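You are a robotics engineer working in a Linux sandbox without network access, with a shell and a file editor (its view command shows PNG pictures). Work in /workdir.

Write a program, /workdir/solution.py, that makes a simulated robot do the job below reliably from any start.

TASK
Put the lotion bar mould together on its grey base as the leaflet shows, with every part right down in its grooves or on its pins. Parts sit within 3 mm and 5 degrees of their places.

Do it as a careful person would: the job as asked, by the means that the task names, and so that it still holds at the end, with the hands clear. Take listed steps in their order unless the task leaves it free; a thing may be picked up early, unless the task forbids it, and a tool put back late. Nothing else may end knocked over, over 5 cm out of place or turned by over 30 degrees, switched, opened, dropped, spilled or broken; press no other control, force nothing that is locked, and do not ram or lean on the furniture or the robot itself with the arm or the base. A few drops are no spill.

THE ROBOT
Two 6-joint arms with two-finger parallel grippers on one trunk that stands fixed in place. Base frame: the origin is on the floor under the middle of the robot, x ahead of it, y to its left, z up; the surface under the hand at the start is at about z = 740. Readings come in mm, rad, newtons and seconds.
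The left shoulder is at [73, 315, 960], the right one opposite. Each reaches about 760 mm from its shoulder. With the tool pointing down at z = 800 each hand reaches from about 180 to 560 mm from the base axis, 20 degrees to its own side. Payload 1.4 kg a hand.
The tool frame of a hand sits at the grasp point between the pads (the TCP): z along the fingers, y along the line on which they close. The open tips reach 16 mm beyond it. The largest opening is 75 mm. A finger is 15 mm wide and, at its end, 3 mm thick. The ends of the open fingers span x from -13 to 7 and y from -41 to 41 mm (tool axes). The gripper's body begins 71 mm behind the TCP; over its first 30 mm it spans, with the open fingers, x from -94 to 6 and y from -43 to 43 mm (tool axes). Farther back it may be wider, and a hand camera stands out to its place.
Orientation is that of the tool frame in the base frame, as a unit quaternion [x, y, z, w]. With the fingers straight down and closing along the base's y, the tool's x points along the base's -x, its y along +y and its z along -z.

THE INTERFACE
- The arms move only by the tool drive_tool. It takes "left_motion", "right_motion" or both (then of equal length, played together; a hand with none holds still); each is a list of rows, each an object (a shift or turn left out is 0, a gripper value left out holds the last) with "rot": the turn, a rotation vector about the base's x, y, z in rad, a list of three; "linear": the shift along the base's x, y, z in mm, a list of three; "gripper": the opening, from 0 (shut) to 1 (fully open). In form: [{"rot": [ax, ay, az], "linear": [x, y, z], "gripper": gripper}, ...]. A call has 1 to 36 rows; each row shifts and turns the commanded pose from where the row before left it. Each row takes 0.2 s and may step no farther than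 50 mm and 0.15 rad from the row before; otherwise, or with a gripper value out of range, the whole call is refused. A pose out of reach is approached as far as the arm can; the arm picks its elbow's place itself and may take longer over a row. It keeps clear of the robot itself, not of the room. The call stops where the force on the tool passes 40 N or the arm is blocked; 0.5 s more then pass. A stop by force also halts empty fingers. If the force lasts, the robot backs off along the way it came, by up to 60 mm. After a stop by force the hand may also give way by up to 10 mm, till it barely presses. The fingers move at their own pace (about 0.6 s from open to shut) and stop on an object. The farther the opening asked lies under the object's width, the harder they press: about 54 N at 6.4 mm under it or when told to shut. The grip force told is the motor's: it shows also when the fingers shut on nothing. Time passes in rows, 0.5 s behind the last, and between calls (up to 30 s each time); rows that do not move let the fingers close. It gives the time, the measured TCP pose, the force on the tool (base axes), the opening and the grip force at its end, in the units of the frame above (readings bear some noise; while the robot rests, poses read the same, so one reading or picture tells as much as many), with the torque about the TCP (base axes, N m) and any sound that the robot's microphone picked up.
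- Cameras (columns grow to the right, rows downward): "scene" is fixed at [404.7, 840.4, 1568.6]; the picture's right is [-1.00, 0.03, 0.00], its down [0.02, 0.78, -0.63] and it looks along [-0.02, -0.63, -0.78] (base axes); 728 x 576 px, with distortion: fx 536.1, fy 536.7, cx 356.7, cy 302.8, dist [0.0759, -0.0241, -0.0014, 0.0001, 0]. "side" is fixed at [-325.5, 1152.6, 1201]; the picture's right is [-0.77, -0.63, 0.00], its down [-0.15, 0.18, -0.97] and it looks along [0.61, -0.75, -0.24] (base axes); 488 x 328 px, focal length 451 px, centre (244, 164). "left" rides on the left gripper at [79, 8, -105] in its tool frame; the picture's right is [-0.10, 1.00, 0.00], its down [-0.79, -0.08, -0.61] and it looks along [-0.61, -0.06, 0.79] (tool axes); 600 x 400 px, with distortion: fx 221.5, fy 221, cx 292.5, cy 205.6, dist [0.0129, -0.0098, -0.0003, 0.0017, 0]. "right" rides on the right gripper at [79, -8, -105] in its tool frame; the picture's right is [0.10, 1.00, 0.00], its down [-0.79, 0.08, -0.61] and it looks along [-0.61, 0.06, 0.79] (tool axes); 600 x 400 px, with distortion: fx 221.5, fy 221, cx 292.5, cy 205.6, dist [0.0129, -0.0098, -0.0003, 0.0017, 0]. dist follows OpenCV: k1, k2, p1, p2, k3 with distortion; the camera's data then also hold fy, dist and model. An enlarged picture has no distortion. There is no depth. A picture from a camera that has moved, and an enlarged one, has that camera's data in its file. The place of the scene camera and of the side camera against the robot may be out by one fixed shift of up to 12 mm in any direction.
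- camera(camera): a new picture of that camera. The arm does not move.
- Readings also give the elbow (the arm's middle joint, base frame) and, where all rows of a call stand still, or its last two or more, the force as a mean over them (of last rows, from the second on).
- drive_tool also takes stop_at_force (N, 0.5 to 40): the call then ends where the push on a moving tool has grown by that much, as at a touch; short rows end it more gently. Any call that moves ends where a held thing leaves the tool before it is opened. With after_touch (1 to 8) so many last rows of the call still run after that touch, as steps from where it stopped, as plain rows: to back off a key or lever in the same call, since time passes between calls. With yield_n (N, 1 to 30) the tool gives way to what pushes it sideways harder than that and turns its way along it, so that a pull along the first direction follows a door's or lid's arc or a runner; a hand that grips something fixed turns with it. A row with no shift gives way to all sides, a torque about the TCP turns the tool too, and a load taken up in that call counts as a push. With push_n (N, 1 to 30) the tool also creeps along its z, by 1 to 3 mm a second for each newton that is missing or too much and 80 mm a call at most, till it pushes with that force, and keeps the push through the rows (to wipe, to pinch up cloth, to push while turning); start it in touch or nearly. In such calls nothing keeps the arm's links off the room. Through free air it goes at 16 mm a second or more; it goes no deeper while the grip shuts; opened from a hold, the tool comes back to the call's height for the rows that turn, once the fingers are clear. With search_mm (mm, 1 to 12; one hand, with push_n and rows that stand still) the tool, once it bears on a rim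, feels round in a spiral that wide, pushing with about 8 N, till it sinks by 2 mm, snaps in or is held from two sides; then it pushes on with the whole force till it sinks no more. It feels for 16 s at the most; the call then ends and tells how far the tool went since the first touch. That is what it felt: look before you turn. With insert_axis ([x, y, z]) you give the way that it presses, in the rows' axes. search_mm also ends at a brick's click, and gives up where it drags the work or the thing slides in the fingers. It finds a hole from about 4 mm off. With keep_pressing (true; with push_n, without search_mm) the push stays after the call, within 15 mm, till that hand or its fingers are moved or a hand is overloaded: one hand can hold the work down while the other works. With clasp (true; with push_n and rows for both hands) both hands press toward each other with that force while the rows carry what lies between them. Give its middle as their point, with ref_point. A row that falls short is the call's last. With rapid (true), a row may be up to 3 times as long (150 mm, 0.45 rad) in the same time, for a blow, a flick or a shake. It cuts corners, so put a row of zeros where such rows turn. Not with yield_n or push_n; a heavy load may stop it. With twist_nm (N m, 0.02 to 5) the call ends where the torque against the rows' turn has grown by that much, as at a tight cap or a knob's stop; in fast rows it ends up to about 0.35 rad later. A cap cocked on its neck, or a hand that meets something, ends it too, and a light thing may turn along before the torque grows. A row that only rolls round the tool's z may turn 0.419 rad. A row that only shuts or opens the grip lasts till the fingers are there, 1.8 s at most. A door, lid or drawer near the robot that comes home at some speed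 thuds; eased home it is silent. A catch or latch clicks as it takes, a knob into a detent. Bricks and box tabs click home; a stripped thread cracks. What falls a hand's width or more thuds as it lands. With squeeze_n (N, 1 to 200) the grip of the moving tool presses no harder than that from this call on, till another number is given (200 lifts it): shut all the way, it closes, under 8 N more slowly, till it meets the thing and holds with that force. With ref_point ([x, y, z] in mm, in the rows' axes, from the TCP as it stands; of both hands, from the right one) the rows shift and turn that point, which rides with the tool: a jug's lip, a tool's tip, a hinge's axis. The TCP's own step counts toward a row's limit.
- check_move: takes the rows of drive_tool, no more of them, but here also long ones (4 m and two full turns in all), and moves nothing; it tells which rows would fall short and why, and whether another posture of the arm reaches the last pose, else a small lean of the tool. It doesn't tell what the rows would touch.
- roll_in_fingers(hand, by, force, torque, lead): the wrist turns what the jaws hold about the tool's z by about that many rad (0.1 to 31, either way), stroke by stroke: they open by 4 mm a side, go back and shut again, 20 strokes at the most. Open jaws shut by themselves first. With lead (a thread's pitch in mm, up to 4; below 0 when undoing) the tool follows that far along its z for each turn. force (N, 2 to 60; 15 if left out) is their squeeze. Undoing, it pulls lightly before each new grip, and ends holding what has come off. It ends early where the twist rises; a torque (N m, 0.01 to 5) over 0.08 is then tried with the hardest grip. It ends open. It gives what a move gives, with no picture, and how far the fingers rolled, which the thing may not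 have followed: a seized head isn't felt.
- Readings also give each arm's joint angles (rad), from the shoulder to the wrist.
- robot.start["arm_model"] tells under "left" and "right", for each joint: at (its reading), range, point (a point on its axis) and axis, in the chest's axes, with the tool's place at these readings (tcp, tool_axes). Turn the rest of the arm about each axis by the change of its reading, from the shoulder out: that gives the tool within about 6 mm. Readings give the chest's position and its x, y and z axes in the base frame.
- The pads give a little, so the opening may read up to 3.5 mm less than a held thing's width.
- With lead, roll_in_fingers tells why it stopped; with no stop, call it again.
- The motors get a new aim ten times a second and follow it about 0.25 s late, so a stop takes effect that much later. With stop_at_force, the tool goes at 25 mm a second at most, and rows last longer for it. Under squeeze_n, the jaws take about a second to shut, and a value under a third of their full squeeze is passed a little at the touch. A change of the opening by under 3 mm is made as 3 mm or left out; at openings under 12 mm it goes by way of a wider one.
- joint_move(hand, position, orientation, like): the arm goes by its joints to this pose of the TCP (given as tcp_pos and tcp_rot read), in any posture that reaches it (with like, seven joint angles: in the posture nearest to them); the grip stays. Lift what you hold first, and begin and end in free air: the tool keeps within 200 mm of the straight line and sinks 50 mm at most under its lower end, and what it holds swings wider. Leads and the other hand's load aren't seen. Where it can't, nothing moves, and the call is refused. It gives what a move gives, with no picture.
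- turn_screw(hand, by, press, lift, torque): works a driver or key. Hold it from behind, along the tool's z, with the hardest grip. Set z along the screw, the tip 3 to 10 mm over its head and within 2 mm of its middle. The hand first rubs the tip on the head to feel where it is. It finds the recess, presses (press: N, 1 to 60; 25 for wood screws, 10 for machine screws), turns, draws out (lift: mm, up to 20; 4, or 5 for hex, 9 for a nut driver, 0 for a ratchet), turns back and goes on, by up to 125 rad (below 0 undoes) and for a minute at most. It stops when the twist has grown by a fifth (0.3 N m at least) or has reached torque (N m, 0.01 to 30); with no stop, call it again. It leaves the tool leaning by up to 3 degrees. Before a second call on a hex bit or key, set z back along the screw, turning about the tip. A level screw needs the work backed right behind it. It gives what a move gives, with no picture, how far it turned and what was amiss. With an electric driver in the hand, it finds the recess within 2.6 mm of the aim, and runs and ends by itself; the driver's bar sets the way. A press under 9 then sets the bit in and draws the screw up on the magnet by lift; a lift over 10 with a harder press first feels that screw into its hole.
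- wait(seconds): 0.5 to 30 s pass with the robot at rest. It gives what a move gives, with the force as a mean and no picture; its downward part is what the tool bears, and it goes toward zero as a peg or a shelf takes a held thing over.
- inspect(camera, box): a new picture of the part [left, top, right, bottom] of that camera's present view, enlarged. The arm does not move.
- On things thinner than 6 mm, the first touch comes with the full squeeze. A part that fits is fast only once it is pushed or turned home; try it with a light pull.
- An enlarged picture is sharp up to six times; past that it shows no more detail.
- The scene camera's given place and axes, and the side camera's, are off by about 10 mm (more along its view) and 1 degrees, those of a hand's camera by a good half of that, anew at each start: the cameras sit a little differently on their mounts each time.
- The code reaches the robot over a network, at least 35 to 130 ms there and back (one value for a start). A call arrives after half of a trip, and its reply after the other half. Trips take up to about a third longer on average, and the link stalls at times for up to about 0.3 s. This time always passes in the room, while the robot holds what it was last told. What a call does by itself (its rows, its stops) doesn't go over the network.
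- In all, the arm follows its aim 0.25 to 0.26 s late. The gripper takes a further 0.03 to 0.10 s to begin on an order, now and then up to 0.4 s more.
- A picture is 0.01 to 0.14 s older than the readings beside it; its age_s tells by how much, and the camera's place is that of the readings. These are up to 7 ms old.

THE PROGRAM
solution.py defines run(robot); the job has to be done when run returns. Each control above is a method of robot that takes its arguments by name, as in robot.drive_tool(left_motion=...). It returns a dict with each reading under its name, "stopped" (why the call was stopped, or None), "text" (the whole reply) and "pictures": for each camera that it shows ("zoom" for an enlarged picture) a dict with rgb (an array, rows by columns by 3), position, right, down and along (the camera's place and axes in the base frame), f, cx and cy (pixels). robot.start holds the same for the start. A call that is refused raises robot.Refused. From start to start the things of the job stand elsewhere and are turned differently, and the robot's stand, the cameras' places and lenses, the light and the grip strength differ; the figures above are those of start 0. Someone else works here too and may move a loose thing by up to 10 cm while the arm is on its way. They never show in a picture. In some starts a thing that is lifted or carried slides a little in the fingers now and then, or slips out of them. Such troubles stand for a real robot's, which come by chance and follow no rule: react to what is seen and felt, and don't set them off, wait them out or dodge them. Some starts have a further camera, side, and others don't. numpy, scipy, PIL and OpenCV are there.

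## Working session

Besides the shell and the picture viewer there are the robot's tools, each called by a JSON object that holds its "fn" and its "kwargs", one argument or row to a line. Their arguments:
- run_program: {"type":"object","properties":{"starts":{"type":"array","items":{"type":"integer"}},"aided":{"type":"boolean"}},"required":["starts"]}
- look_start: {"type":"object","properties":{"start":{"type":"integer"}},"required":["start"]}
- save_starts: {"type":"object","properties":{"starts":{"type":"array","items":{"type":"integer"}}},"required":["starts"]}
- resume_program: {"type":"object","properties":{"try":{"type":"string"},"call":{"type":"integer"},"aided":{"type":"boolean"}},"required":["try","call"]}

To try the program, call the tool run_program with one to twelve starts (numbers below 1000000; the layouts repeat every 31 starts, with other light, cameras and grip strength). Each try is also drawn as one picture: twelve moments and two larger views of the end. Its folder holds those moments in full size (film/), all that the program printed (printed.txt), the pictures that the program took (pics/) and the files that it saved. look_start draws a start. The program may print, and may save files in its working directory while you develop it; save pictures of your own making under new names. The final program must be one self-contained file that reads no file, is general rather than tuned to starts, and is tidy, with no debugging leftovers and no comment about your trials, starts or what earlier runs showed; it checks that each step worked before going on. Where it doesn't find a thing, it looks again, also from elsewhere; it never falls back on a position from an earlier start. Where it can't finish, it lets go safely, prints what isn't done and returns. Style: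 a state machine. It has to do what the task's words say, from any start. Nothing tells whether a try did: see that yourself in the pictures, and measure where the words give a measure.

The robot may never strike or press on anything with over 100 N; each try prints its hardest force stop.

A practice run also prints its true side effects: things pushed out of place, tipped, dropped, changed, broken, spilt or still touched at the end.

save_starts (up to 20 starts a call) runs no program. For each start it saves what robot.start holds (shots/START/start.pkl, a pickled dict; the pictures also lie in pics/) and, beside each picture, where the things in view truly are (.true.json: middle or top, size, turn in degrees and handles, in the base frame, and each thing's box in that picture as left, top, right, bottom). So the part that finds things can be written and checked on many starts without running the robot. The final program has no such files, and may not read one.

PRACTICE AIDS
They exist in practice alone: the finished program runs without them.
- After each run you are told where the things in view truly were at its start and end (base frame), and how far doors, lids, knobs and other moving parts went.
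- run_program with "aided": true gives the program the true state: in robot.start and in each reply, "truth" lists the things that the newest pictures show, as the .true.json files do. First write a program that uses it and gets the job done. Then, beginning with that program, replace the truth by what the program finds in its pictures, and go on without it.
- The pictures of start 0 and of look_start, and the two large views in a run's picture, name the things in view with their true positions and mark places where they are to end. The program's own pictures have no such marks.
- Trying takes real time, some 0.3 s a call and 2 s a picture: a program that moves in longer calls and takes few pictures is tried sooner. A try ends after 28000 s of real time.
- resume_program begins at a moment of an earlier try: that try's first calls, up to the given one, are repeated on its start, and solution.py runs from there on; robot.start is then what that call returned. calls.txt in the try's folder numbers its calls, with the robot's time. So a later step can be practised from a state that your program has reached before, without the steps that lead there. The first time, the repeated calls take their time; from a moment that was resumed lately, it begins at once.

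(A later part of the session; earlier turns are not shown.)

```bash
cd /workdir && cat src/f_scene.py
```

```text
# ------------------------------------------------------------------ searching a picture for a shape

class EdgeField:
    """The directions of those edges in a view that known things do not explain, blurred more and less."""

    def __init__(self, view, known=None, scale=1.1):
        self.view = view
        across, down = (cv2.Sobel(view.image, cv2.CV_32F, *order) / 8 for order in ((1, 0), (0, 1)))
        cosine, sine = (across ** 2 - down ** 2).sum(2), 2 * (across * down).sum(2)
        power = np.hypot(cosine, sine)
        edges = cv2.Canny(view.image.astype(np.uint8), 10, 20, L2gradient=True) * (view.covered == 0)
        for pixel, normal in zip(known.pixels, known.normals) if known else ():
            along = 4 * normal[::-1] * (1, -1)
            cv2.line(edges, (pixel - along).round().astype(int), (pixel + along).round().astype(int), 0, 3)
        grain = cv2.medianBlur((60 * np.sqrt(power).clip(0, 4)).astype(np.uint8), 13) / 60
        clearness = np.clip(np.sqrt(power) / (1.5 + 2.5 * grain) - 0.6, 0, 1)
        doubled = np.dstack([cosine, sine]) * ((edges > 0) * clearness / (power + 1e-3))[..., None]
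        self.levels = []
        for blur in (max(2.0, 2.3 * scale), max(1.0, 0.8 * scale)):
            level = cv2.GaussianBlur(doubled, (0, 0), blur) * 2.4 * blur
            self.levels.append((level / np.maximum(1, np.linalg.norm(level, axis=2))[..., None]).astype(np.float32))

    def agreement(self, points, tangents, level):
        """From -1 to 1, how well the field runs along tangents at points; both are arrays (pose, axis, point)."""
        (x, y, z), (tx, ty, tz) = points.transpose(1, 0, 2), tangents.transpose(1, 0, 2)
        x, y = x / np.maximum(z, 1), y / np.maximum(z, 1)
        columns, rows = (v * np.float32(self.view.focal) + np.float32(c) for v, c in zip((x, y), self.view.centre))
        found = cv2.remap(self.levels[level], columns, rows, cv2.INTER_NEAREST)
        u, v = tx - x * tz, ty - y * tz
        return (found[..., 0] * (v * v - u * u) - found[..., 1] * 2 * u * v) / (u * u + v * v + 0.05)


class Template:
    """Tells how well some edge fields show a shape at many poses, given in the views' frame of reference."""

    MARKS = 110

    def __init__(self, shape, fields):
        self.shape, self.fields = shape, fields
        spans = shape.edges[:, 1] - shape.edges[:, 0]
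        weights = np.linalg.norm(spans, axis=1) ** 0.75
        marks = (np.arange(self.MARKS) + 0.5) * weights.sum() / self.MARKS
        edge = np.searchsorted(np.cumsum(weights), marks)
        self.tangents = spans[edge] / np.linalg.norm(spans[edge], axis=1)[:, None]
        self.points = shape.edges[edge, 1] - spans[edge] * ((np.cumsum(weights)[edge] - marks) / weights[edge])[:, None]
        self.on_faces = np.c_[self.points < shape.low + 1, self.points > shape.high - 1].T.astype(np.float32)

    def merit(self, turns, origins, level=0):
        """turns holds one rotation matrix for each origin, or a single one for all."""
        total = np.zeros(len(origins))
        for field in self.fields:
            seen, spots = field.view.to_camera[:3, :3] @ turns, apply(field.view.to_camera, origins)
            near = (abs(field.view.project(spots) - field.view.size / 2) < 0.6 * field.view.size).all(1)
            if near.any():
                seen, spots = seen[near if len(seen) > 1 else [0]].astype(np.float32), spots[near, :, None].astype(np.float32)
                eyes = -(seen * spots).sum(1)
                facing = np.c_[eyes < self.shape.low, eyes > self.shape.high].astype(np.float32) @ self.on_faces > 0
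                points, tangents = (seen @ v.T.astype(np.float32) for v in (self.points, self.tangents))
                agreement = field.agreement(spots + points, tangents, level)
                total[near] += (agreement * facing).sum(1) / np.sqrt(facing.sum(1) + 1)
        return total

    def best_of(self, found, count, apart):
        """The best few distinct poses among pairs of merit and pose."""
        places = []
        for _, place in sorted(found, key=lambda entry: -entry[0]):
            if len(places) < count and all(gap_between(place, other, self.shape.corners) > apart for other in places):
                places.append(place)
        return places

    def scan(self, attitudes, spots, rest_height, count):
        """The best poses among all attitudes at all spots (x, y)."""
        found = []
        for attitude in attitudes:
            origins = np.c_[spots, rest_height(attitude)] + attitude[:3, 3]
            merit = self.merit(attitude[None, :3, :3], origins)
            found += [(merit[k], shift(*origins[k] - attitude[:3, 3]) @ attitude) for k in np.argsort(-merit)[:8]]
        return self.best_of(found, count, 16)

    def refine(self, place, penalty, rng):
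        """Improve a pose by random draws that close in on the best ones. Returns merit and pose."""
        middle, axis = apply(place, self.shape.middle), place[:3, :3] @ self.shape.axis
        covariance = np.diag(spread((3, 3, 5), 0.3 * 1000 / np.linalg.norm(self.shape.high - self.shape.low) + 1.5) ** 2)
        covariance[:3, :3] += 4 ** 2 * np.outer(axis, axis)
        covariance[3:, 3:] += (10 * DEG) ** 2 * np.outer(axis, axis)
        mean = np.zeros(6)
        for level in (0, 0, 0, 1, 1, 1, 1, 1):
            draws = np.r_[[mean], rng.multivariate_normal(mean, covariance, 300)]
            turns = Rotation.from_rotvec(draws[:, 3:]).as_matrix() @ place[:3, :3]
            origins = middle + draws[:, :3] - turns @ self.shape.middle
            merit = self.merit(turns, origins, level) - penalty(turns, origins)
            order = np.argsort(-merit)
            mean, covariance = draws[order[:3]].mean(0), 0.7 * np.cov(draws[order[:24]].T) + 0.3 * covariance
        return merit[order[0]], pose(origins[order[0]], turn_of(turns[order[0]]))


def attitudes_of(shape):
    """Ways in which a part may have come to rest, each with its middle over the origin."""
    if shape is POST:
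        turns = [turned(z=heading) @ turned(y=pitch) for pitch, step, end in ((0, 15, 90), (90, 10, 180), (40, 20, 360))
                 for heading in range(0, end, step)]
    else:
        rolls = range(0, 180, 30 if shape in (TEAL, PINK) else 45)
        turns = [turned(z=heading) @ turned(roll) for roll in rolls for heading in range(0, 180, 5)]
    return [turn @ shift(*-shape.middle) for turn in turns]


def lookalikes(shape):
    """Moves that keep a part's rough outline but not its details."""
    if shape is POST:
        return [shift(z=POST_TOP) @ turned(180)]
    return [shape.upside_down] if shape in (TEAL, PINK) else []


def on_details(shape, points):
    """Which edge points lie on those details: a post's pin, a divider's slots."""
    if shape is POST:
        return points[:, 2] > POST_TOP + 1
    return (abs(abs(points[:, 0]) - GROOVE_AT) < 3) & (shape in (TEAL, PINK))


def same_place(shape, first, second):
    return min(gap_between(first @ relabel, second, shape.corners) for relabel in shape.symmetries) < 7


def grid(xs, ys):
    return np.stack(np.meshgrid(xs, ys), -1).reshape(-1, 2).astype(float)


# ------------------------------------------------------------------ the scene

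def distances_to(shape, place, points):
    """The distances from some points to a solid; those over 15 mm are rough."""
    local = apply(inverse(place), points)
    distances = np.linalg.norm(np.maximum(np.maximum(shape.low - local, local - shape.high), 0), axis=1)
    near = distances < 15
    outside = np.maximum(np.maximum(shape.boxes[:, 0] - local[near, None], local[near, None] - shape.boxes[:, 1]), 0)
    distances[near] = np.minimum(15, np.linalg.norm(outside, axis=2).min(1))
    return distances


def sway(shape):
    """By how many degrees a part turns about its axes in its seat."""
    return np.array((0.7, 0.7, 1.2) if shape is POST else (0.7, 0.05, 0.2))


class Scene:
    """The board, the base and the fourteen parts, as the hand cameras have seen them."""

    LEAFLET = Shape("leaflet", [], [box((200 + 0.25 * z, 450), (-230, 200), (z - 20, z + 30)) for z in range(0, 300, 50)])

    def __init__(self, belief, arms):
        self.belief, self.arms = belief, arms
        self.board = Body(belief, BOARD, None, shift(500, 0, TABLE_HEIGHT + BOARD_HEIGHT),
                          spread((300, 300, 4), (0.1, 0.1, 30)))
        self.base = Body(belief, BASE, self.board, np.eye(4), spread((1, 1, 0.05), (0.02, 0.02, 0.5)))
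        self.parts = [Body(belief, shape, self.board, place, spread((0.7, 0.7, 0.2), (0.3, 0.1, 0.5)))
                      for shape, place in STOWED]
        self.camera, self.views, self.latest = None, [], None
        self.in_doubt = False

    def bodies(self):
        return [self.base, self.board] + [part for part in self.parts if not part.lost]

    def other(self, arm):
        return self.arms[arm is self.arms[0]]

    def on_board(self, place):
        return inverse(self.board.pose()) @ place

    def photograph(self, camera, focus=None):
        """Take a whole picture, and an enlarged one around the focus if there is one."""
        self.camera, self.views = camera, [camera.picture()]
        if focus is not None:
            self.views.append(camera.picture(camera.region_around(focus)))
        pieces = [(arm, apply(inverse(camera.pose()), piece)) for arm in self.arms for piece in arm.pieces(camera)]
        for view in self.views:
            view.cover([piece for arm, piece in pieces if arm is camera.parent or piece[:, 2].min() > 20])

    def mould(self):
        return [self.base] + [part for part in self.parts if part.seat is not None and not part.lost]

    def locked_in(self, part):
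        """Whether a seated part has one of a later step against it, and so cannot have left."""
        order = list(dict(STEPS))
        return part.seat is not None and any(
            distances_to(part.shape, part.seat, apply(other.seat, np.r_[other.shape.corners, other.shape.core])).min() < 7
            for other in self.mould()[1:] if order.index(other.shape) > order.index(part.shape))

    def fit(self):
        """Fit the scene to the latest pictures; tells whether they bear it out."""
        bodies = self.bodies()
        loose = [body for body in bodies if body.parent is not None and (body.deviations() > spread(1.5, 1.5)).any()]
        anchors = [body for body in bodies if body not in loose and body.parent not in loose + self.arms]
        self.latest = Fit(self.belief, self.camera, self.views, bodies, [part for part in self.parts if part.lost])
        self.latest.run(anchors)
        shown, match = agreement(self.mould())
        return (shown < 120 or match > 0.22) and any(
            shown > 30 and match > least for (shown, match), least in ((agreement(anchors), 0.42), (agreement(bodies), 0.55)))

    def unsettle(self, amount):
        """Allow that a hand's camera looks another way than was believed, or that things have moved."""
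        if self.camera.parent:
            self.belief.loosen(self.camera.parent.columns[6:], np.full(6, amount * DEG))
        else:
            self.board.loosen((5 * amount, 5 * amount, 0), (0, 0, 0.6 * amount))
        if amount > 0.5:
            self.base.loosen((4 * amount, 4 * amount, 0), (0, 0, 1.5 * amount))

    def look(self, camera, focus=None):
        """Take pictures and update all that they show."""
        self.photograph(camera, focus)
        for body in [self.base] + self.parts:
            body.loosen((0.05, 0.05, 0.01), (0.01, 0.01, 0.03))
        held = camera.parent and camera.parent.held
        if held:
            held.loosen((0.06, 0.03, 0.06), (0.05, 0.1, 0.05))
        before = self.belief.save()
        for amount in (0, 0.5, 1.0, 2.0):
            self.unsettle(amount)
            start = self.belief.save()
            if self.fit():
                break
            self.belief.restore(before)
        else:
            raise Trouble("the pictures do not match the kit")
        self.recapture(start)
        if held:
            self.follow(held)
        self.in_doubt |= any(part.shown > 80 and part.match < 0.2 for part in self.bodies()[2:])

    def recapture(self, start):
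        """Fit anew from a start, with more freedom for the parts that match badly; keep that if it is clearly better."""
        strays = [part for part in self.bodies()[2:] if part.parent not in self.arms and part.shown > 30 and part.match < 0.5]
        best, to_beat = self.belief.save(), max(0.45, agreement(strays)[1] + 0.15)
        for mm in (1.6, 2.0, 3.0) if strays else ():
            self.belief.restore(start)
            self.unsettle(0.1 * mm)
            for part in strays:
                if part.seat is None:
                    part.loosen(mm, mm)
                else:
                    part.rattle(part.seat, (mm, mm, 0.4), 2 * sway(part.shape), memory=0)
            if self.fit() and agreement(strays)[1] > to_beat:
                best, to_beat = self.belief.save(), agreement(strays)[1]
            if to_beat > 0.7:
                break
        self.belief.restore(best)

    def follow(self, part):
        """Take it that a held part has slid or swung between the pads, if the pictures then fit better."""
        start, place = self.belief.save(), part.local
        best, to_beat = start, part.match + 0.08
        for slide, swing in ((0, 0), (5, 0), (10, 0), (4, 9), (4, -9), (4, 19), (4, -19), (4, 31), (4, -31)):
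            part.local = PAD @ shift(z=slide) @ turned(y=swing) @ inverse(PAD) @ place
            part.loosen((3, 0.2, 3.5), (0.4, 5, 0.4), inverse(part.local) @ PAD)
            if self.fit() and part.match > to_beat and gap_between(place, part.local, part.shape.corners) > 1.5:
                best, to_beat = self.belief.save(), part.match
            self.belief.restore(start)
            if to_beat > 0.64:
                break
        self.belief.restore(best)

    def jostle(self):
        """Allow for the play of the mould when something has touched it."""
        self.base.loosen((0.25, 0.25, 0.02), (0.02, 0.02, 0.1))
        for part in self.parts:
            if part.seat is not None:
                part.rattle(part.seat, (0.5, 0.5, 0.08), sway(part.shape))

    def calibrate(self, arm):
        """Find how the camera sits on the hand from its picture of the open fingers."""
        fingers = Body(self.belief, finger_outline(arm.width), arm, np.eye(4), spread(0.05, 0.03))
        view, before = arm.camera.picture(np.tile(arm.camera.frame_size, 2) * (0.2, 0.3, 0.8, 0.9)), self.belief.save()
        Fit(self.belief, arm.camera, [view], [fingers]).run([fingers])
        if fingers.match < 0.75:
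            self.belief.restore(before)
        return fingers.match >= 0.75

    def placed(self, view, reference):
        """A copy of one of the latest views that has a body for its frame of reference."""
        view = copy.copy(view)
        view.to_camera = inverse(self.camera.pose()) @ reference.pose()
        return view

    def locate_base(self, reach, turn):
        """Search the latest whole picture for the base, within so many mm and degrees of its believed place."""
        base, before = self.base, self.belief.save()
        template = Template(BASE, [EdgeField(self.placed(self.views[0], base))])
        spots = grid(*[np.arange(-reach, reach + 1, 5)] * 2)
        places = template.scan([turned(z=a) for a in range(-turn, turn + 1, 4)], spots, lambda _: np.zeros(len(spots)), 4)
        for place in places:
            self.belief.observe(base.against(self.camera), np.r_[place[:3, 3], turn_of(place)], spread(8, 3))
            if self.fit() and agreement(self.mould())[1] > 0.42 and not self.board.refuted():
                return True
            self.belief.restore(before)
        return False

    def clearances(self, points, without=()):
        """The distances from some points to the nearest of the table, the leaflet and the things on the board."""
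        board = self.board.pose()
        gaps = [apply(inverse(board), points)[:, 2] + BOARD_HEIGHT, distances_to(self.LEAFLET, board, points)]
        return np.min(gaps + [distances_to(body.shape, body.pose(), points) for body in self.bodies()
                              if body not in without and body.parent not in self.arms], 0)

    def clearance(self, points, without=()):
        return self.clearances(points, without).min()

    def area(self, spot, half_x, half_y):
        """The corners of a patch of the board, up to the height of the parts."""
        return apply(self.board.pose() @ shift(*spot), list(itertools.product((-half_x, half_x), (-half_y, half_y), (0, 50))))


SURVEY_SPOTS = ((0, 220), (0, 420), (0, -280), (-60, 0))

# place: on the board; match: the share of its edges that is seen; parallax: between the views of it, in degrees
Guess = namedtuple("Guess", "score place match parallax")


class Finder:
    """Searches for lost parts in views that were taken from several sides while nothing moved."""

    def __init__(self, scene):
        self.scene, self.views = scene, []

    def keep_view(self):
        """Keep the latest picture, leaving out the leaflet and whatever lies before the table."""
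        view = self.scene.placed(self.scene.views[-1], self.scene.board)
        for corners in (box((215, 330), (-230, 200), (-BOARD_HEIGHT, 150)), box((-400, -195), 700, (-10, -BOARD_HEIGHT))):
            points = apply(view.to_camera, np.concatenate([np.linspace(*edge, 30) for edge in np.array(box_edges(corners))]))
            if (points[:, 2] > 40).any():
                view.covered = view.covered.copy()
                cv2.fillConvexPoly(view.covered, cv2.convexHull(view.project(points[points[:, 2] > 40]).astype(np.int32)), 1)
        self.views.append(view)
        del self.views[len(SURVEY_SPOTS):-3]

    def _height_map(self):
        """The height above the board of whatever is uppermost, as a function of points."""
        scene = self.scene
        corner, heights = np.array([-500, -750]), np.full((750, 500), -BOARD_HEIGHT, np.float32)
        solids = [apply(scene.on_board(body.pose()), list(itertools.product(*solid.T))) for body in scene.bodies()
                  if body.parent not in scene.arms for solid in body.shape.boxes]
        for solid in sorted(solids, key=lambda points: points[:, 2].max()):
            outline = cv2.convexHull(((solid[:, :2] - corner) / 2).round().astype(np.int32))
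            cv2.fillConvexPoly(heights, outline, solid[:, 2].max())

        def height_at(points):
            columns, rows = np.moveaxis(np.clip((points[..., :2] - corner) / 2 + 0.5, 0, (499, 749)).astype(int), -1, 0)
            return heights[rows, columns]
        return height_at

    def _template(self, shape, spot):
        scene, fields = self.scene, []
        shapes, places = zip(*((body.shape, scene.on_board(body.pose())) for body in scene.bodies()))
        for view in self.views:
            scale = view.focal / np.linalg.norm(apply(view.to_camera, (*spot, 0)))
            fields.append(EdgeField(view, Samples(view, shapes, places, len(shapes)), scale))
        return Template(shape, fields)

    def _candidates(self, template, spots, attitudes):
        shape, height_at, rng = template.shape, self._height_map(), np.random.default_rng(0)
        hull = np.concatenate([np.linspace(*edge, 14) for edge in np.array(box_edges((shape.low, shape.high)))
                               if (edge[1] - edge[0]) @ shape.axis])

        def rest_height(attitude):
            middles = apply(attitude, shape.middle + np.outer((-0.3, 0, 0.3), shape.high * shape.axis))
            return np.median([height_at(spots + middle[:2]) for middle in middles], 0) - apply(attitude, shape.corners)[:, 2].min()

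        def unsupported(turns, origins):
            points = origins[:, None] + hull @ turns.transpose(0, 2, 1)
            gaps = points[..., 2] - height_at(points)
            return 0.2 * np.maximum(gaps.min(1) - 1.5, 0) + 0.6 * np.clip(-gaps - 1, 0, 6).mean(1)

        seeds = template.scan(attitudes, spots, rest_height, 30)
        return template.best_of([template.refine(seed, unsupported, rng) for seed in seeds], 8, 4)

    def _has_wrong_colour(self, part):
        """The two kinds of divider differ in little but their colour."""
        colours = [np.zeros((1, 3))]
        for view in self.views:
            points = apply(view.to_camera @ part.local, part.shape.core)
            if view.shows(points).any():
                colours.append(view.colours(view.project(points[view.shows(points)])[None])[0])
        redness = np.median(np.concatenate(colours) @ (1, -1, 0))
        return (part.shape is TEAL and redness > 20) or (part.shape is PINK and redness < -10)

    def _trial(self, part, place):
        """Fit a part from a first guess, without keeping the result."""
        scene, shape = self.scene, part.shape
        before, others = scene.belief.save(), scene.bodies()
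        part.put(scene.board, place, 1.5, 1.5 + 2.5 * shape.axis)
        fit = Fit(scene.belief, scene.board, self.views, [part], others)
        fit.run([])
        details = fit.gather("weights") * on_details(shape, fit.gather("points"))
        score = (part.match - 0.4) * np.sqrt(part.shown) + details @ (fit.borne_out - 0.4) / np.sqrt(details.sum() + 1)
        rays = np.array([inverse(samples.view.to_camera)[:3, 3] - part.local[:3, 3]
                         for samples in fit.samples if samples.weights.sum() > 25]).reshape(-1, 3)
        rays /= np.linalg.norm(rays, axis=1)[:, None]
        guess = Guess(score, part.local, part.match, np.arccos((rays @ rays.T).min(initial=1.0).clip(-1, 1)) / DEG)
        if (scene.clearances(apply(part.pose(), shape.core)) <= 0).mean() > 0.2 or self._has_wrong_colour(part):
            guess = guess._replace(score=0.0, match=0.0)
        scene.belief.restore(before)
        return guess

    def best_guess(self, part, spot, reach, attitudes):
        """The likeliest place of a part: where it was, in a seat, or in some attitude within reach of a spot."""
        scene, spots = self.scene, grid(np.arange(-200, 215, 4.5), np.arange(-560, 600, 4.5))
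        spots = spots[np.linalg.norm(spots - spot, axis=1) < reach]
        expected = [scene.on_board(part.pose())] + [scene.base.local @ seat for seat in dict(STEPS)[part.shape]]
        guesses = [self._trial(part, place) for place in expected]
        guesses = [guess._replace(score=guess.score * (1.5 if same_place(part.shape, guess.place, place) else 1))
                   for guess, place in zip(guesses, expected)]
        guesses += [self._trial(part, place) for place in self._candidates(self._template(part.shape, spot), spots, attitudes)]
        guesses.sort(key=lambda guess: -guess.score)
        guesses += [self._trial(part, guess.place @ move) for guess in guesses[:3] for move in lookalikes(part.shape)]
        return max(guesses, key=lambda guess: guess.score)

    def adopt(self, part, guess):
        part.put(self.scene.board, guess.place, 1.4, 1.4 + 2 * part.shape.axis)
        part.lost, part.seat = False, None
```

```bash
cd /workdir && cat dev/bite.py dev/harness.py dev/stub.py; cat dev/cfg.json
```

```text
"""bite.py RUNGLOB kinds [code]: engagement of both ends through each fit and release"""
from replay import *
class R: Refused=KeyError; n=0
harness.RB=R
def measure(S,part,goal):
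    out=[]; place=inverse(S.base.pose()@goal)@part.pose(); kind=POST if part.shape is WALL else WALL
    for end in(-1,1):
        nominal=apply(goal,(end*87,0,42)); sup=min((p for p in S.parts if p.shape is kind and p.seat is not None),key=lambda b:np.linalg.norm(b.seat[:2,3]-nominal[:2]))
        m=apply(inverse(goal)@sup.local@inverse(sup.seat),nominal); h=apply(place,(end*82,0,0))[2]
        e=apply(place,(end*part.shape.high[0],0,np.clip(42-h,0,42))); out+=[7.9-end*(m[0]-e[0]),e[1]-m[1],sup]
    return place,out
def shake(S,sups): pass
def episode(e):
    run=e['run']; A=harness.load(f"{run}/ck/{e['fit']:04d}_fit.pkl"); S=A.scene; arm=A.holder(); part=arm.held; cam=arm.camera; goal=A.move.goal
    part.rebase(arm,A.move.relabel); cam.region_around=lambda p:0; res=[]; k=0; sups=measure(S,part,goal)[1][2::3]
    for n,w in e['looks']:
        if n<=e['fit']: continue
        ps=[pic(run,n-1),pic(run,n)]; it=iter(ps); k+=1
        def picture(region=None):
            p=next(it); arm.reading=camera_pose(p)@inverse(cam.mount); return View(p)
        cam.picture=picture; feed(arm,ps[0],w)
        if k>2: S.jostle(); shake(S,sups)
        S.look(cam,0); place,o=measure(S,part,goal); res.append((n,place,o,[s.match for s in sups]))
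    return res
if __name__=='__main__':
    exec(sys.argv[3] if len(sys.argv)>3 else '')
    for run in sorted(glob.glob('/workdir/runs/'+sys.argv[1])):
        for e in episodes(run,sys.argv[2].split(',')):
            try: r=[x for x in episode(e) if x[1][2,3]<46]
            except Trouble as t: print(run[-7:],e['fit'],'TROUBLE'); continue
            print(run[-7:],e['name'][0],e['fit'],' | '.join('z%2.0f %4.1f %4.1f'%(p[2,3],o[0],o[3]) for n,p,o,m in r[:3]+r[3:][-2:]),'x%.1f y%.1f %.1f m%.2f %.2f'%(r[-1][1][0,3],r[-1][2][1],r[-1][2][4],*r[-1][3]),flush=True)
"""dev only: runs prog with logging, checkpoints and overlays. config in /workdir/dev/cfg.json"""
from dbg import *
import json, sys, io, traceback, os
import prog
from prog import DEG
SHAPES={n:getattr(prog,n) for n in 'BASE POST WALL TEAL PINK BAR BOARD'.split()}
class Proxy:
    def __init__(s,r,n): s.r=r; s.Refused=r.Refused; s.start=r.start; s.n=n; s.last=r.start; s.truth=r.start.get('truth'); s.spent={}; s.pics=[]
    def __getattr__(s,name):
        f=getattr(s.r,name)
        def g(**k):
            t=time.time(); t0=s.last.get('t',0); r=f(**k); s.n+=1; s.spent[name]=s.spent.get(name,0)+time.time()-t
            if 'left_tcp_pos' in r: s.last=r
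            if r.get('truth'): s.truth=r['truth']
            if name=='inspect': s.pics=(s.pics+[r['pictures']['zoom']])[-2:]
            if r.get('stopped'): log('STOPPED',r['stopped'])
            return r
        return g
class P(pickle.Pickler):
    def persistent_id(s,o):
        if isinstance(o,Proxy): return 'robot'
        if isinstance(o,(prog.View,prog.Fit,prog.Finder)): return 'none'
        for n,v in SHAPES.items():
            if o is v: return n
class U(pickle.Unpickler):
    def persistent_load(s,i): return RB if i=='robot' else None if i=='none' else SHAPES[i]
def load(path): return U(open(path,'rb')).load()
RB=None; LOG=None; CFG={}; BEFORE=[None]
def log(*a):
    if LOG: print('[%d]'%RB.n,*a,file=LOG,flush=True)
def vec(T): return '(%s | %s)'%(' '.join('%.1f'%v for v in T[:3,3]),' '.join('%.1f'%v for v in prog.turn_of(T)/DEG))
def wrap(cls,name,after):
    f=getattr(cls,name)
    def g(*a,**k):
        try: r=f(*a,**k)
        except prog.Trouble as e: after(e,*a,**k); raise
        after(r,*a,**k); return r
    setattr(cls,name,g)
def save_look(S,tag=''):
    ims=overlay(S.latest,1.0); W=np.concatenate([i[:576,:728] if S.camera.parent is None else i[:390,:590] for i in ims],1)
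    Image.fromarray(W).save('look/%04d.jpg'%RB.n,quality=88)
    if CFG.get('raw') or S.camera.parent is None:
        pics=[dict(p,rgb=cv2.imencode('.png',np.ascontiguousarray(p['rgb']))[1]) for p in RB.pics[-len(S.views):]]
        if not os.path.exists('look/%04d.pkl'%RB.n): P(open('look/%04d.pkl'%RB.n,'wb')).dump(dict(pics=pics,scene=S,arm=S.camera.parent,before=BEFORE[0],reply={k:v for k,v in RB.last.items() if k not in('pictures','text')}))
def on_look(r,S,cam,*a,**k):
    arm=cam.parent
    log('  look',cam.name[0],'FAIL' if isinstance(r,Exception) else '',grades(S),*(['tip',prog.tip_of(prog.inverse(S.base.pose())@arm.pose()).round(1),'w%.1f'%arm.width] if arm else []),*([vec(S.base.local),RB.last[arm.name+'_ft_force']] if arm and arm.opening==0 and not arm.held else [])); save_look(S)
def on_find(r,F,part,spot,*a,**k):
    log('  guess',part.shape.name,'near',np.round(spot),'score %.1f match %.2f par %.0f'%(r.score,r.match,r.parallax),vec(r.place),'mid',prog.apply(r.place,part.shape.middle).round(0))
    S=F.scene; b=S.belief.save(); part.put(S.board,r.place,.3,.3); fit=prog.Fit(S.belief,S.board,F.views,[part],S.bodies()); c=prog.apply(r.place,[part.shape.middle]); ims=[]
    for s,im in zip(fit.samples,overlay(fit,1.0)):
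        if len(s.pixels)>5: v=s.view; ims.append(cv2.getRectSubPix(im,(400,300),tuple(np.clip(v.project(prog.apply(v.to_camera,c))[0],(200,150),v.size-(200,150)))))
    S.belief.restore(b)
    if ims: Image.fromarray(np.concatenate(ims[-4:],1)).save('look/%04d_guess%d.jpg'%(RB.n,S.parts.index(part)),quality=88)
def on_locate(r,S,*a,**k): log('  locate',S.camera.name,r,grades(S) if S.latest else ''); S.latest and save_look(S)
def on_move(r,F,*places,**k): log('  move to',vec(places[-1]),'got',vec(F.place()),'hand',vec(prog.inverse(F.part.local)@prog.turned(y=180)),'m%.2f/%d'%(F.part.match,F.part.shown),'Fz',RB.last[F.arm.name+'_ft_force'][2])
def run(robot):
    global RB,LOG
    cfg=json.load(open('/workdir/dev/cfg.json')); os.makedirs('look',exist_ok=True); os.makedirs('ck',exist_ok=True); LOG=open('log.txt','w')
    CFG.update(cfg); wrap(prog.Scene,'photograph',lambda r,S,*a,**k:BEFORE.__setitem__(0,S.belief.save())); wrap(prog.Scene,'look',on_look); wrap(prog.Finder,'best_guess',on_find); wrap(prog.Fitter,'move',on_move); wrap(prog.Scene,'locate_base',on_locate); prog.print=lambda *a:(log('PRINT',*a),print(*a))
    if robot.start.get('t',0)>0:
        RB=Proxy(robot,int(os.path.basename(cfg['resume']).split('_')[0])); A=load(cfg['resume'])
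        if cfg.get('state'): A.state=cfg['state']
    else: RB=Proxy(robot,0); A=prog.Assembly(RB)
    t0=time.time(); k=0
    if cfg.get('hook'): exec(open(cfg['hook']).read(),{'A':A,'RB':RB,'log':log,'vec':vec,'H':sys.modules[__name__],**vars(prog)})
    try:
        while A.state:
            P(open('ck/%04d_%s.pkl'%(RB.n,A.state),'wb')).dump(A)
            done=sum(p.seat is not None for p in A.scene.parts)
            if A.state==cfg.get('stop') and done>=cfg.get('stop_at',0) and k: break
            x=''
            if A.state=='pick':
                T=A.errand; x='%s %s at %s seat %s cost %.0f approach %s open %.0f depth %.0f'%(T.arm.name,T.part.shape.name,vec(A.scene.on_board(T.part.pose())),vec(T.seat),T.cost,vec(T.approach@prog.turned(y=180)),T.opening,T.grasp.depth)
            if A.state in('set_down','hand_over'): x='%s cost %.0f'%(vec(A.move.goal),A.move.cost)
            log('STATE',A.state,'t=%.0f real=%.0f'%(RB.last['t'],time.time()-t0),x); A.step(); k+=1
    except Exception as e:
        log(traceback.format_exc()); print('EXC',repr(e))
    log('seated',' '.join(p.shape.name[0]+'%.1f'%(prog.inverse(p.seat)@p.local)[2,3] for p in A.scene.parts if p.seat is not None))
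    print('calls',RB.n,'state',A.state,'seated',sum(p.seat is not None for p in A.scene.parts),'real %.0f'%(time.time()-t0),{k:round(v) for k,v in RB.spent.items()})
import sys; sys.path.insert(0,'/workdir/dev')
import harness
def run(robot): harness.run(robot)
{}
```

```bash
cd /workdir && cat src/g_plan.py src/d_filter.py
```

```text
# ------------------------------------------------------------------ grasps

# For fitting each shape: the height of the fingertips on it, and where along it they may take hold.
GRIP_HEIGHT = {POST: 33.0, WALL: 22.0, TEAL: 25.0, PINK: 27.0, BAR: -4.0}
GRIP_SPOTS = {POST: (-2.0,), WALL: (-14, -40, -58, 2), TEAL: (-14, -40, -58, 2), PINK: (-3, 3),
              BAR: (-14, -32, 2)}
LEANS = (12, 18, 24, 29, 5, -3, -12)

# local: the tool in the part's frame; width: of the part between the fingers; depth: how far they reach down it
Grasp = namedtuple("Grasp", "cost local width depth kind")


def tool_at_tip(tip, lean):
    """The tool with its fingertips at a frame, leaning by so many degrees to point along its x."""
    return tip @ turned(y=180 - lean) @ shift(-1.8, 0, -FINGERTIP)


def tip_of(tool):
    return apply(tool, (1.8, 0, FINGERTIP))


def retreat(tool):
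    """The steepest way up that keeps a part between the fingers."""
    way = np.array([0, 0, 1.0]) - tool[2, 1] * tool[:3, 1]
    return way / np.linalg.norm(way)


def stands(shape, place):
    return max((place @ relabel)[2, 2] for relabel in shape.symmetries) > np.cos(9 * DEG)


@functools.cache
def fitting_grasps(shape):
    """Grasps from above, across the thickness, with the camera over one end."""
    grasps = []
    for (index, relabel), spot, lean in itertools.product(enumerate(shape.symmetries), GRIP_SPOTS[shape], LEANS):
        grasps.append(Grasp(0.1 * abs(spot - GRIP_SPOTS[shape][0]) + 0.012 * (lean - LEANS[0]) ** 2,
                            relabel @ tool_at_tip(shift(spot, 0, GRIP_HEIGHT[shape]), lean),
                            2 * shape.high[1], shape.high[2] - GRIP_HEIGHT[shape], (index, lean > 15)))
    return sorted(grasps, key=lambda grasp: grasp.cost)


def rescue_grasps(shape, place):
    """Grasps across any two long faces of a part."""
    size, up, grasps = shape.high - shape.low, place[2, :3], []
    middle, spots = ((0, 0, POST_TOP / 2), (0, -10, 10, -18, 18)) if shape is POST else (shape.middle, range(-72, 73, 12))
    for across, top in itertools.permutations(np.flatnonzero(shape.axis == 0)):
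        if abs(up[across]) > 0.92:
            continue
        full = min(size[top] - 0.6, 22)
        depths = (full + 4, full) if full < 10 else (full, 0.7 * full, 6.0)
        for sense, spot, depth, lean in itertools.product((1, -1), spots, depths, (0, 10, 20, 29, 38, -10, -20, -28)):
            x, z = sense * shape.axis, np.copysign(1, up[top]) * np.eye(3)[top]
            frame = pose(middle, turn_of(np.c_[x, np.cross(z, x), z]))
            tip = shift(spot, 0, size[top] / 2 - depth + PAD_HALF * abs(np.sin(lean * DEG)))
            cost = 12 + 0.03 * abs(spot) + 0.004 * (lean - 5) ** 2 + 30 / depth + 8 * up[across] ** 2
            kind = (across, sense, np.sign(lean - 5) * (1 + (lean > 25)) if shape is POST else int(spot / 40))
            grasps.append(Grasp(cost, frame @ tool_at_tip(tip, lean), size[across], depth, kind))
    return sorted(grasps, key=lambda grasp: grasp.cost)


def askew(shape, grasp, tilt):
    """The tool of a grasp, rolled about the part's length: shutting the fingers rolls the part after it."""
    pivot = shift(*apply(grasp.local, (0, 0, FINGERTIP - grasp.depth / 2)))
    return pivot @ turned(*tilt * shape.axis) @ inverse(pivot) @ grasp.local


@functools.cache
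def gripper_points(side, width):
    """Points all over the fingers, the gripper's underside and the camera."""
    points = [(79, 8 * side, -105) + 15 * np.array(list(itertools.product((-1, 0, 1), repeat=3))),
              np.array(list(itertools.product(range(-94, 9, 10), range(-50, 51, 10), (-54,))))]
    for z in np.arange(FINGERTIP, -55, -4):
        back, inner, outer = (np.interp(-z, -FINGER[:, 0], column) for column in FINGER.T[1:])
        xs = np.linspace(min(back, -PAD_HALF), PAD_HALF, int((PAD_HALF - back) / 4) + 3)
        points.append([(x, sign * (width / 2 + y), z) for x in xs for y in (inner, outer) for sign in (-1, 1)])
    return np.concatenate(points)


def strain(arm, tools, slack=0.0):
    """A cost that grows as the poses come near the limits of the arm."""
    margin = np.inf
    for tool in tools:
        margin = min(margin, arm.kinematics.margin(arm.kinematics.solve(tool)))
        if margin < 1 - 3 * slack:
            return np.inf
    return max(0.0, 20 - margin) ** 2 / 12


# ------------------------------------------------------------------ planning

# A pick starts a part on its way to a seat. A move is what the hand does next with the part that
# it holds: "fit" it, "set_down" at a rest, or "hand_over" from a pose of the tool to another grasp.
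Pick = namedtuple("Pick", "cost part arm grasp approach opening seat", defaults=[None] * 6)
Move = namedtuple("Move", "cost state goal relabel grasp", defaults=[None] * 4)


def cheapest(*options):
    return min(options, key=lambda option: option.cost)


class Planner:
    """Finds hands and grasps that bring a part to one seat, in reach and clear of all else.

    A thorough planner also takes parts askew, lays them flat, and hands them from hand to hand.
    """

    CARRY_HEIGHT, RUN_UP = 92.0, 70.0
    REST_COST, HAND_OVER_COST = 22.0, 35.0

    def __init__(self, scene, seat, thorough):
        self.scene, self.seat, self.thorough = scene, seat, thorough
        self.known = {}

    def _once(self, method, *arguments):
        key = (method.__name__, *((a.round(3) + 0.0).tobytes() if isinstance(a, np.ndarray) else a for a in arguments))
            self.known[key] = method(*arguments)

    def holding(self, arm, part, tool, opening, least=1.5, slack=0.0):
        """The cost of bringing a tool to a pose at a part, at least so many mm clear of the rest."""
        rise = max(0.0, self.CARRY_HEIGHT + 15 - tip_of(self.scene.on_board(tool))[2])
        cost = strain(arm, (tool, shift(z=rise) @ tool), slack) if tool[2, 2] < -0.3 else np.inf
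        if cost == np.inf:
            return cost
        points, way = apply(tool, gripper_points(arm.side, opening)), retreat(tool)
        gap = self.scene.clearance(points, [part])
        if gap < least - slack:
            return np.inf
        gap = min(gap + 4, self.scene.clearance(np.r_[points + 5 * way, points + 16 * way], [part]))
        return np.inf if gap < least - slack else cost + max(0.0, 6 - gap) ** 2

    def seating(self, arm, part, local, slack=0.0):
        """The move that fits a part, if it is held from above and across its thickness."""
        shape, base = part.shape, self.scene.base.pose()
        for relabel in shape.symmetries:
            hold = inverse(relabel) @ local
            if max(hold[0, 0], hold[2, 2]) < -0.78 and tip_of(hold)[0] < 25:
                if shape is BAR:
                    hold = shift(z=max(0.0, 4 - tip_of(hold)[2])) @ hold
                goals = [self.seat @ turn for turn in shape.symmetries if turn[2, 2] > 0]
                return cheapest(*(Move(self.holding(arm, part, base @ goal @ hold, 2 * shape.high[1] + 8, 1.5, slack),
                                       "fit", goal, relabel) for goal in goals))
        return Move(np.inf)

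    def meetings(self, giver):
        """Poses in which a hand can offer a part to the other, with their costs."""
        found = []
        for x, y, tilt, bearing, roll in itertools.product((340, 420), (-70, 70), (45, 30, 60), range(-30, 151, 30),
                                                           range(0, 360, 30)):
            tip = shift(x, y, self.scene.board.pose()[2, 3] + 150) @ turned(z=-giver.side * bearing)
            tool = tool_at_tip(tip @ turned(y=-tilt) @ turned(z=roll), 0)
            found.append((strain(giver, [tool]), tool))
        return sorted((entry for entry in found if entry[0] < 8), key=lambda entry: entry[0])

    def hand_over(self, giver, part, local, width):
        """The best way to pass a part to a grasp of the other hand that can fit it."""
        taker, best = self.scene.other(giver), Move(np.inf)
        fingers = cKDTree(apply(local, gripper_points(giver.side, width + 14)))
        for grasp in fitting_grasps(part.shape):
            cost = self.HAND_OVER_COST + grasp.cost + self._once(self.seating, taker, part, grasp.local).cost
            way = [grasp.local @ shift(z=-back) for back in (0, 25, self.RUN_UP)]
            points = np.concatenate([apply(tool, gripper_points(taker.side, grasp.width + 18)) for tool in way])
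            if cost > best.cost - 3 or fingers.query(points, distance_upper_bound=12)[0].min() < 12:
                continue
            for offer, tool in self._once(self.meetings, giver):
                place = tool @ inverse(local)
                tools = [place @ way[0], place @ way[2]]
                if cost + offer < best.cost - 1 and tools[0][2, 2] < -0.45 and self.is_high(part.shape, place):
                    total = cost + offer + strain(taker, tools)
                    if total < best.cost and min(giver.gap_to(taker, tool, pose_) for pose_ in tools) > 15:
                        best = Move(total, "hand_over", tool, None, grasp)
        return best

    def is_high(self, shape, place):
        return apply(self.scene.on_board(place), shape.corners)[:, 2].min() > self.CARRY_HEIGHT

    def rests(self, part):
        """Free places where a part can wait for another grasp."""
        scene, shape = self.scene, part.shape
        base, board = scene.base.pose(), scene.board.pose()
        spots = [base @ shift(x, y, BASE_TOP) for x in (-40, 10) for y in (-45, 0, 45)]
        attitudes = [np.eye(4)]
        if self.thorough:
            spots += [board @ shift(x, y) for x in (-100, -20) for y in (-250, -170, 170, 250)]
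            attitudes += [turned(90), turned(-90)] * (shape is not BAR)
        places = [base @ shift(x, 0, RIM) @ ACROSS for x in (-48, 0, 48)] if shape is BAR else []
        for spot, heading, attitude in itertools.product(spots, range(0, 180, 45), attitudes):
            corners = apply(attitude, shape.corners)
            places.append(spot @ turned(z=heading) @ shift(*-corners.mean(0)[:2], -corners[:, 2].min()) @ attitude)
        outline = np.concatenate([np.linspace(*edge, 20) for edge in np.array(box_edges((shape.low, shape.high)))])
        return [place for place in places if scene.clearance(apply(place, outline) + (0, 0, 9), [part]) > 8]

    def grasps(self, part, place):
        """All hands and grasps for a part at a place, the likeliest first."""
        upright = stands(part.shape, place)
        grasps = fitting_grasps(part.shape) * int(upright)
        if self.thorough or not upright or part.shape is BAR:
            grasps = grasps + rescue_grasps(part.shape, place)
        return [(arm, grasp) for grasp in grasps if (place @ grasp.local)[2, 2] < -0.3 for arm in self.scene.arms]

    def take(self, part, place, arm, grasp):
        """The best way to set the open fingers around a part for one grasp."""
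        best, upright = Pick(np.inf), stands(part.shape, place)
        tilts = (0, 11, -11, 22, -22) if self.thorough and (part.shape is WALL or not upright) else (0,)
        for tilt, play in itertools.product(tilts, (14, 8)):
            cost, sine = grasp.cost + 0.5 * (14 - play) + 0.8 * abs(tilt), abs(np.sin(tilt * DEG))
            if cost < best.cost and grasp.width * sine < 0.5 * grasp.depth:
                approach, opening = askew(part.shape, grasp, tilt), grasp.width + 1.2 * sine * grasp.depth + play
                cost += self.holding(arm, part, place @ approach, opening, 1.5 if grasp.depth > 14 else 0.3)
                best = cheapest(best, Pick(cost, part, arm, grasp, approach, opening, self.seat))
        return best

    def variety(self, part, place):
        """The best pick of each kind."""
        picks = {}
        for arm, grasp in self.grasps(part, place):
            known = picks.get((arm, grasp.kind), Pick(np.inf))
            if grasp.cost < known.cost - 2:
                picks[arm, grasp.kind] = cheapest(known, self.take(part, place, arm, grasp))
        return sorted((pick for pick in picks.values() if pick.cost < np.inf), key=lambda pick: pick.cost)

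    def direct(self, part, place):
        """The best pick at a place that needs no rest on its way."""
        best = Pick(np.inf)
        for arm, grasp in self.grasps(part, place):
            onward = self._once(self.seating, arm, part, grasp.local).cost if grasp.cost < best.cost else np.inf
            if grasp.cost + onward < best.cost:
                pick = self.take(part, place, arm, grasp)
                best = cheapest(best, pick._replace(cost=pick.cost + onward))
        for pick in self._once(self.variety, part, place) if self.thorough and best.cost > self.HAND_OVER_COST else []:
            if pick.cost + self.HAND_OVER_COST < best.cost - 5:
                move = self._once(self.hand_over, pick.arm, part, pick.grasp.local, pick.grasp.width)
                best = cheapest(best, pick._replace(cost=pick.cost + move.cost))
        return best

    def landings(self, arm, part, local, width, slack=0.0):
        """The moves that bring a held part to a rest, each with that rest."""
        to_base = inverse(self.scene.base.pose())
        for place, relabel in itertools.product(self._once(self.rests, part), part.shape.symmetries):
            cost = self.REST_COST + self.holding(arm, part, place @ relabel @ local, width + 8, 0.2, slack)
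            yield Move(cost, "set_down", to_base @ place @ relabel), place

    def resting(self, arm, part, local, width, bound, slack=0.0):
        """The best move to a rest from which the part can be fitted, if it costs less than a bound."""
        options, best = [], Move(np.inf)
        for move, place in self.landings(arm, part, local, width, slack):
            flat = not stands(part.shape, place)
            if flat or part.shape not in (TEAL, PINK):
                options.append((move.cost + self.HAND_OVER_COST * flat, move, place))
        for least, move, place in sorted(options, key=lambda option: option[0]):
            if least >= min(bound, best.cost - 8):
                break
            best = cheapest(best, move._replace(cost=move.cost + self._once(self.direct, part, place).cost))
        return best

    def anywhere(self, arm, part, local, width):
        """The easiest move to a rest, whatever may come after."""
        return cheapest(Move(np.inf), *(move for move, _ in self.landings(arm, part, local, width, 1.0)))

    def pick(self, parts):
        """The best start for bringing one of the parts to the seat."""
        best = cheapest(*(self.direct(part, part.pose()) for part in parts))
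        if best.cost > self.REST_COST:
            picks = [pick for part in parts for pick in self._once(self.variety, part, part.pose())]
            for pick in sorted(picks, key=lambda pick: pick.cost):
                if pick.cost + self.REST_COST < best.cost - 8:
                    move = self.resting(pick.arm, pick.part, pick.grasp.local, pick.grasp.width, best.cost - pick.cost)
                    best = cheapest(best, pick._replace(cost=pick.cost + move.cost))
        return best

    def onward(self, arm, part, local, width):
        """The best next move for a part as it has come to lie in the fingers."""
        best = self.seating(arm, part, local, 1.0)
        if best.cost > self.REST_COST + 25:
            if self.thorough:
                best = cheapest(best, self.hand_over(arm, part, local, width))
            best = cheapest(best, self.resting(arm, part, local, width, best.cost, 1.0))
        return best


# ------------------------------------------------------------------ what is known, and how well

class Belief:
    """The covariance of the errors of all frames; each frame owns some of its columns."""

    def __init__(self):
        self.frames = []
        self.covariance = np.zeros((0, 0))

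    def enrol(self, frame, deviations):
        start = len(self.covariance)
        self.frames.append(frame)
        self.covariance = np.pad(self.covariance, (0, len(deviations)))
        columns = np.arange(start, len(self.covariance))
        self.loosen(columns, deviations)
        return columns

    def loosen(self, columns, deviations):
        self.covariance[columns, columns] += np.square(deviations)

    def reset(self, columns, deviations):
        self.covariance[columns, :] = self.covariance[:, columns] = 0
        self.loosen(columns, deviations)

    def correct(self, step):
        for frame in self.frames:
            frame.correct(step[frame.columns])

    def after(self, information, covariance=None):
        covariance = self.covariance if covariance is None else covariance
        result = np.linalg.solve(np.eye(len(covariance)) + covariance @ information, covariance)
        return (result + result.T) / 2

    def observe(self, rows, errors, deviations):
        """Take in a measurement of rows @ (all errors)."""
        weighted = rows.T / np.square(deviations)
        self.covariance = self.after(weighted @ rows)
        self.correct(self.covariance @ weighted @ errors)

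    def save(self):
        return self.covariance.copy(), [dict(vars(frame)) for frame in self.frames]

    def restore(self, saved):
        self.covariance = saved[0].copy()
        for frame, state in zip(self.frames, saved[1]):
            vars(frame).update(state)


class Frame:
    """An uncertain pose relative to a parent frame."""

    def __init__(self, belief, parent, local, deviations):
        self.belief, self.parent, self.local = belief, parent, local
        self.columns = belief.enrol(self, deviations)

    def pose(self):
        return self.local if self.parent is None else self.parent.pose() @ self.local

    def jacobian(self):
        """The frame's twist in the world for a unit of each error."""
        result = np.zeros((6, len(self.belief.covariance))) if self.parent is None else self.parent.jacobian()
        result[:, self.columns] += adjoint(self.pose())
        return result

    def correct(self, step):
        self.local = self.local @ pose(step[:3], step[3:])

    def loosen(self, mm, degrees, axes=np.eye(4)):
        """Allow for a move along and about some axes, given in the frame's own."""
        root = adjoint(axes) * spread(mm, degrees)
        self.belief.covariance[np.ix_(self.columns, self.columns)] += root @ root.T

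    def deviations(self):
        return np.sqrt(np.maximum(self.belief.covariance[self.columns, self.columns], 0))

    def put(self, parent, local, mm, degrees):
        self.parent, self.local = parent, local
        self.belief.reset(self.columns, spread(mm, degrees))

    def against(self, other):
        """The frame's twist against another one, in its own axes, for a unit of each error."""
        return adjoint(inverse(self.pose())) @ (self.jacobian() - other.jacobian())

    def rattle(self, rest, mm, degrees, memory=0.9):
        """The frame may have moved anywhere within its play around a pose of rest."""
        self.local = blend(rest, self.local, memory)
        self.belief.covariance[self.columns, :] *= memory
        self.belief.covariance[:, self.columns] *= memory
        self.belief.loosen(self.columns, spread(mm, degrees) * np.sqrt(1 - memory ** 2))

    def rebase(self, parent, relabel=np.eye(4)):
        """Hang the frame on another parent, and turn its axes, without losing what is known."""
        place = self.pose() @ relabel
        change = np.eye(len(self.belief.covariance))
        change[self.columns] = adjoint(inverse(place)) @ (self.jacobian() - parent.jacobian())
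        self.belief.covariance = change @ self.belief.covariance @ change.T
        self.parent, self.local = parent, inverse(parent.pose()) @ place


class Body(Frame):
    """A thing with a shape. After a look, shown counts its edge points in view,
    and match is the share of them that the pictures bear out."""

    def __init__(self, belief, shape, parent, local, deviations):
        super().__init__(belief, parent, local, deviations)
        self.shape = shape
        self.shown, self.match = 0, 0.0
        self.lost, self.seat = False, None

    def refuted(self):
        return self.shown >= 15 and self.match < Fit.GOOD_MATCH


def agreement(bodies):
    """How many edge points of some bodies were in view, and the share of them that was borne out."""
    shown = sum(body.shown for body in bodies)
    return shown, sum(body.shown * body.match for body in bodies) / max(shown, 1e-9)


class Fit:
    """Brings the belief about some bodies into line with views that share a frame of reference."""

    GOOD_MATCH = 0.4
    PIXEL_NOISE = 0.6

    def __init__(self, belief, reference, views, bodies, screens=()):
        self.belief, self.reference, self.views, self.bodies = belief, reference, views, bodies
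        self.screens = list(screens)
        self.rng = np.random.default_rng(0)
        self.moved = np.zeros(len(belief.covariance))
        self.left_open, self.borne_out = belief.covariance, None
        self._sample()

    def run(self, anchors):
        """Align the anchors as one piece, then each other body, then polish all together."""
        others = [body for body in self.bodies if body not in anchors]
        for group in [anchors] + [[body] for body in others]:
            self._search(group)
        self._sample()
        for radius in (5, 4):
            self._polish(radius, self.bodies)
        self._grade()
        trusted = [body for body in self.bodies if body.match >= 0.8 * self.GOOD_MATCH]
        for radius in (3, 3):
            information = self._polish(radius, trusted)
        self._grade()
        self.belief.covariance = self.belief.after(information)

    def _places(self):
        to_reference = inverse(self.reference.pose())
        return [to_reference @ body.pose() for body in self.bodies + self.screens]

    def _sample(self):
        shapes, places = [body.shape for body in self.bodies + self.screens], self._places()
        self.samples = [Samples(view, shapes, places, len(self.bodies)) for view in self.views]

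    def _relative(self, body):
        """The body's twist against the frame of reference, in that frame's axes, for a unit of each error."""
        return adjoint(inverse(self.reference.pose())) @ (body.jacobian() - self.reference.jacobian())

    def _move(self, step):
        self.belief.correct(step)
        self.moved += step
        places = self._places()
        for samples in self.samples:
            samples.place(places)

    def _search(self, group):
        owners, narrowing = [self.bodies.index(body) for body in group], 1.0
        while True:
            chosen = [np.flatnonzero(np.isin(samples.owner, owners)) for samples in self.samples]
            count = sum(map(len, chosen))
            if count < 12:
                return
            chosen = [indices[::1 + count // 350] for indices in chosen]
            rows, normals = (np.concatenate([getattr(samples, name)[k] for samples, k in zip(self.samples, chosen)])
                             for name in ("rows", "normals"))
            across = crosswise(normals)
            weights = np.where(across, np.clip(0.5 * len(rows) / (across.sum() + 1), 1, 4), 1)
            relative = self._relative(group[0])
            root = np.linalg.cholesky(relative @ self.left_open @ relative.T + np.diag(spread(0.02, 0.01) ** 2))
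            doubt = np.percentile(np.linalg.norm(rows @ root, axis=1), 80) * narrowing
            if doubt > 1:
                radius = int(min(60, 3 * doubt + 3))
                contrast = np.concatenate([s.contrast(radius, k) for s, k in zip(self.samples, chosen)])
                offset = narrowing * best_offset(contrast, narrowing * rows @ root, weights, self.rng)
                self._move(self.left_open @ relative.T @ np.linalg.solve(root.T, offset))
            if doubt < 7:
                break
            narrowing *= 0.4
            self._sample()
        self.left_open = self.belief.after(relative.T @ rows.T @ rows @ relative / 25, self.left_open)

    def gather(self, name):
        return np.concatenate([getattr(samples, name) for samples in self.samples])

    def _match(self, radius):
        """For all points: the offset of the nearest edge, and how that edge stands out."""
        contrast = np.concatenate([samples.contrast(8) for samples in self.samples])
        offsets, heights = nearest_peaks(contrast[:, 8 - radius:9 + radius])
        return offsets, heights / np.minimum(1.5 + 2.5 * np.median(contrast, 1), 11)

    @staticmethod
    def _model_noise(shape, sight):
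        """The covariance of what no number of edge points averages out: a body's pose, and its size."""
        distance = np.linalg.norm(sight) / 100
        noise = np.diag(np.r_[spread(0.06 * distance, 0.05), np.full(3, 0.1)] ** 2) * (16 if shape is BOARD else 1)
        noise[:3, :3] += np.outer(sight, sight) * (0.001 * distance) ** 2
        return noise

    def _polish(self, radius, trusted):
        offsets, clearness = self._match(radius)
        weights = self.gather("weights") * np.clip(clearness / 1.5, 0, 1) ** 2 / (1 + (4 * offsets / radius) ** 2) ** 2
        owner, rows, points = self.gather("owner"), self.gather("rows"), self.gather("points")
        information, pull = np.zeros_like(self.belief.covariance), np.zeros_like(self.moved)
        for index, (body, place) in enumerate(zip(self.bodies, self._places())):
            own, shape = owner == index, body.shape
            if body in trusted and own.sum() >= 8:
                local = rows[own] @ adjoint(place)
                effects = np.c_[local, local[:, :3] * (points[own] - shape.middle) / (shape.high - shape.middle)]
                weighted = effects.T * weights[own] / self.PIXEL_NOISE ** 2
                noise = self._model_noise(shape, points[own].mean(0) - inverse(place)[:3, 3])
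                weighted = np.linalg.solve(np.eye(9) + weighted @ effects @ noise, weighted)[:6]
                relative = body.against(self.reference)
                information += relative.T @ (weighted @ local) @ relative
                pull += relative.T @ (weighted @ offsets[own])
        self._move(self.belief.after(information) @ (pull + information @ self.moved) - self.moved)
        return information

    def _grade(self):
        """Long edges also match a part that has slid along itself, so the others are judged apart."""
        offsets, clearness = self._match(3)
        self.borne_out = borne_out = (abs(offsets) < 1.2) & (clearness > 1)
        owner, weights = self.gather("owner"), self.gather("weights")
        for index, body in enumerate(self.bodies):
            own = owner == index
            across = np.sqrt(weights[own]) * np.concatenate([crosswise(s.normals[s.owner == index]) for s in self.samples])
            body.shown = weights[own].sum()
            body.match = min(weights[own] @ borne_out[own] / max(body.shown, 1e-9),
                             (across @ borne_out[own] + 2) / (across.sum() + 2) + 0.1)
```

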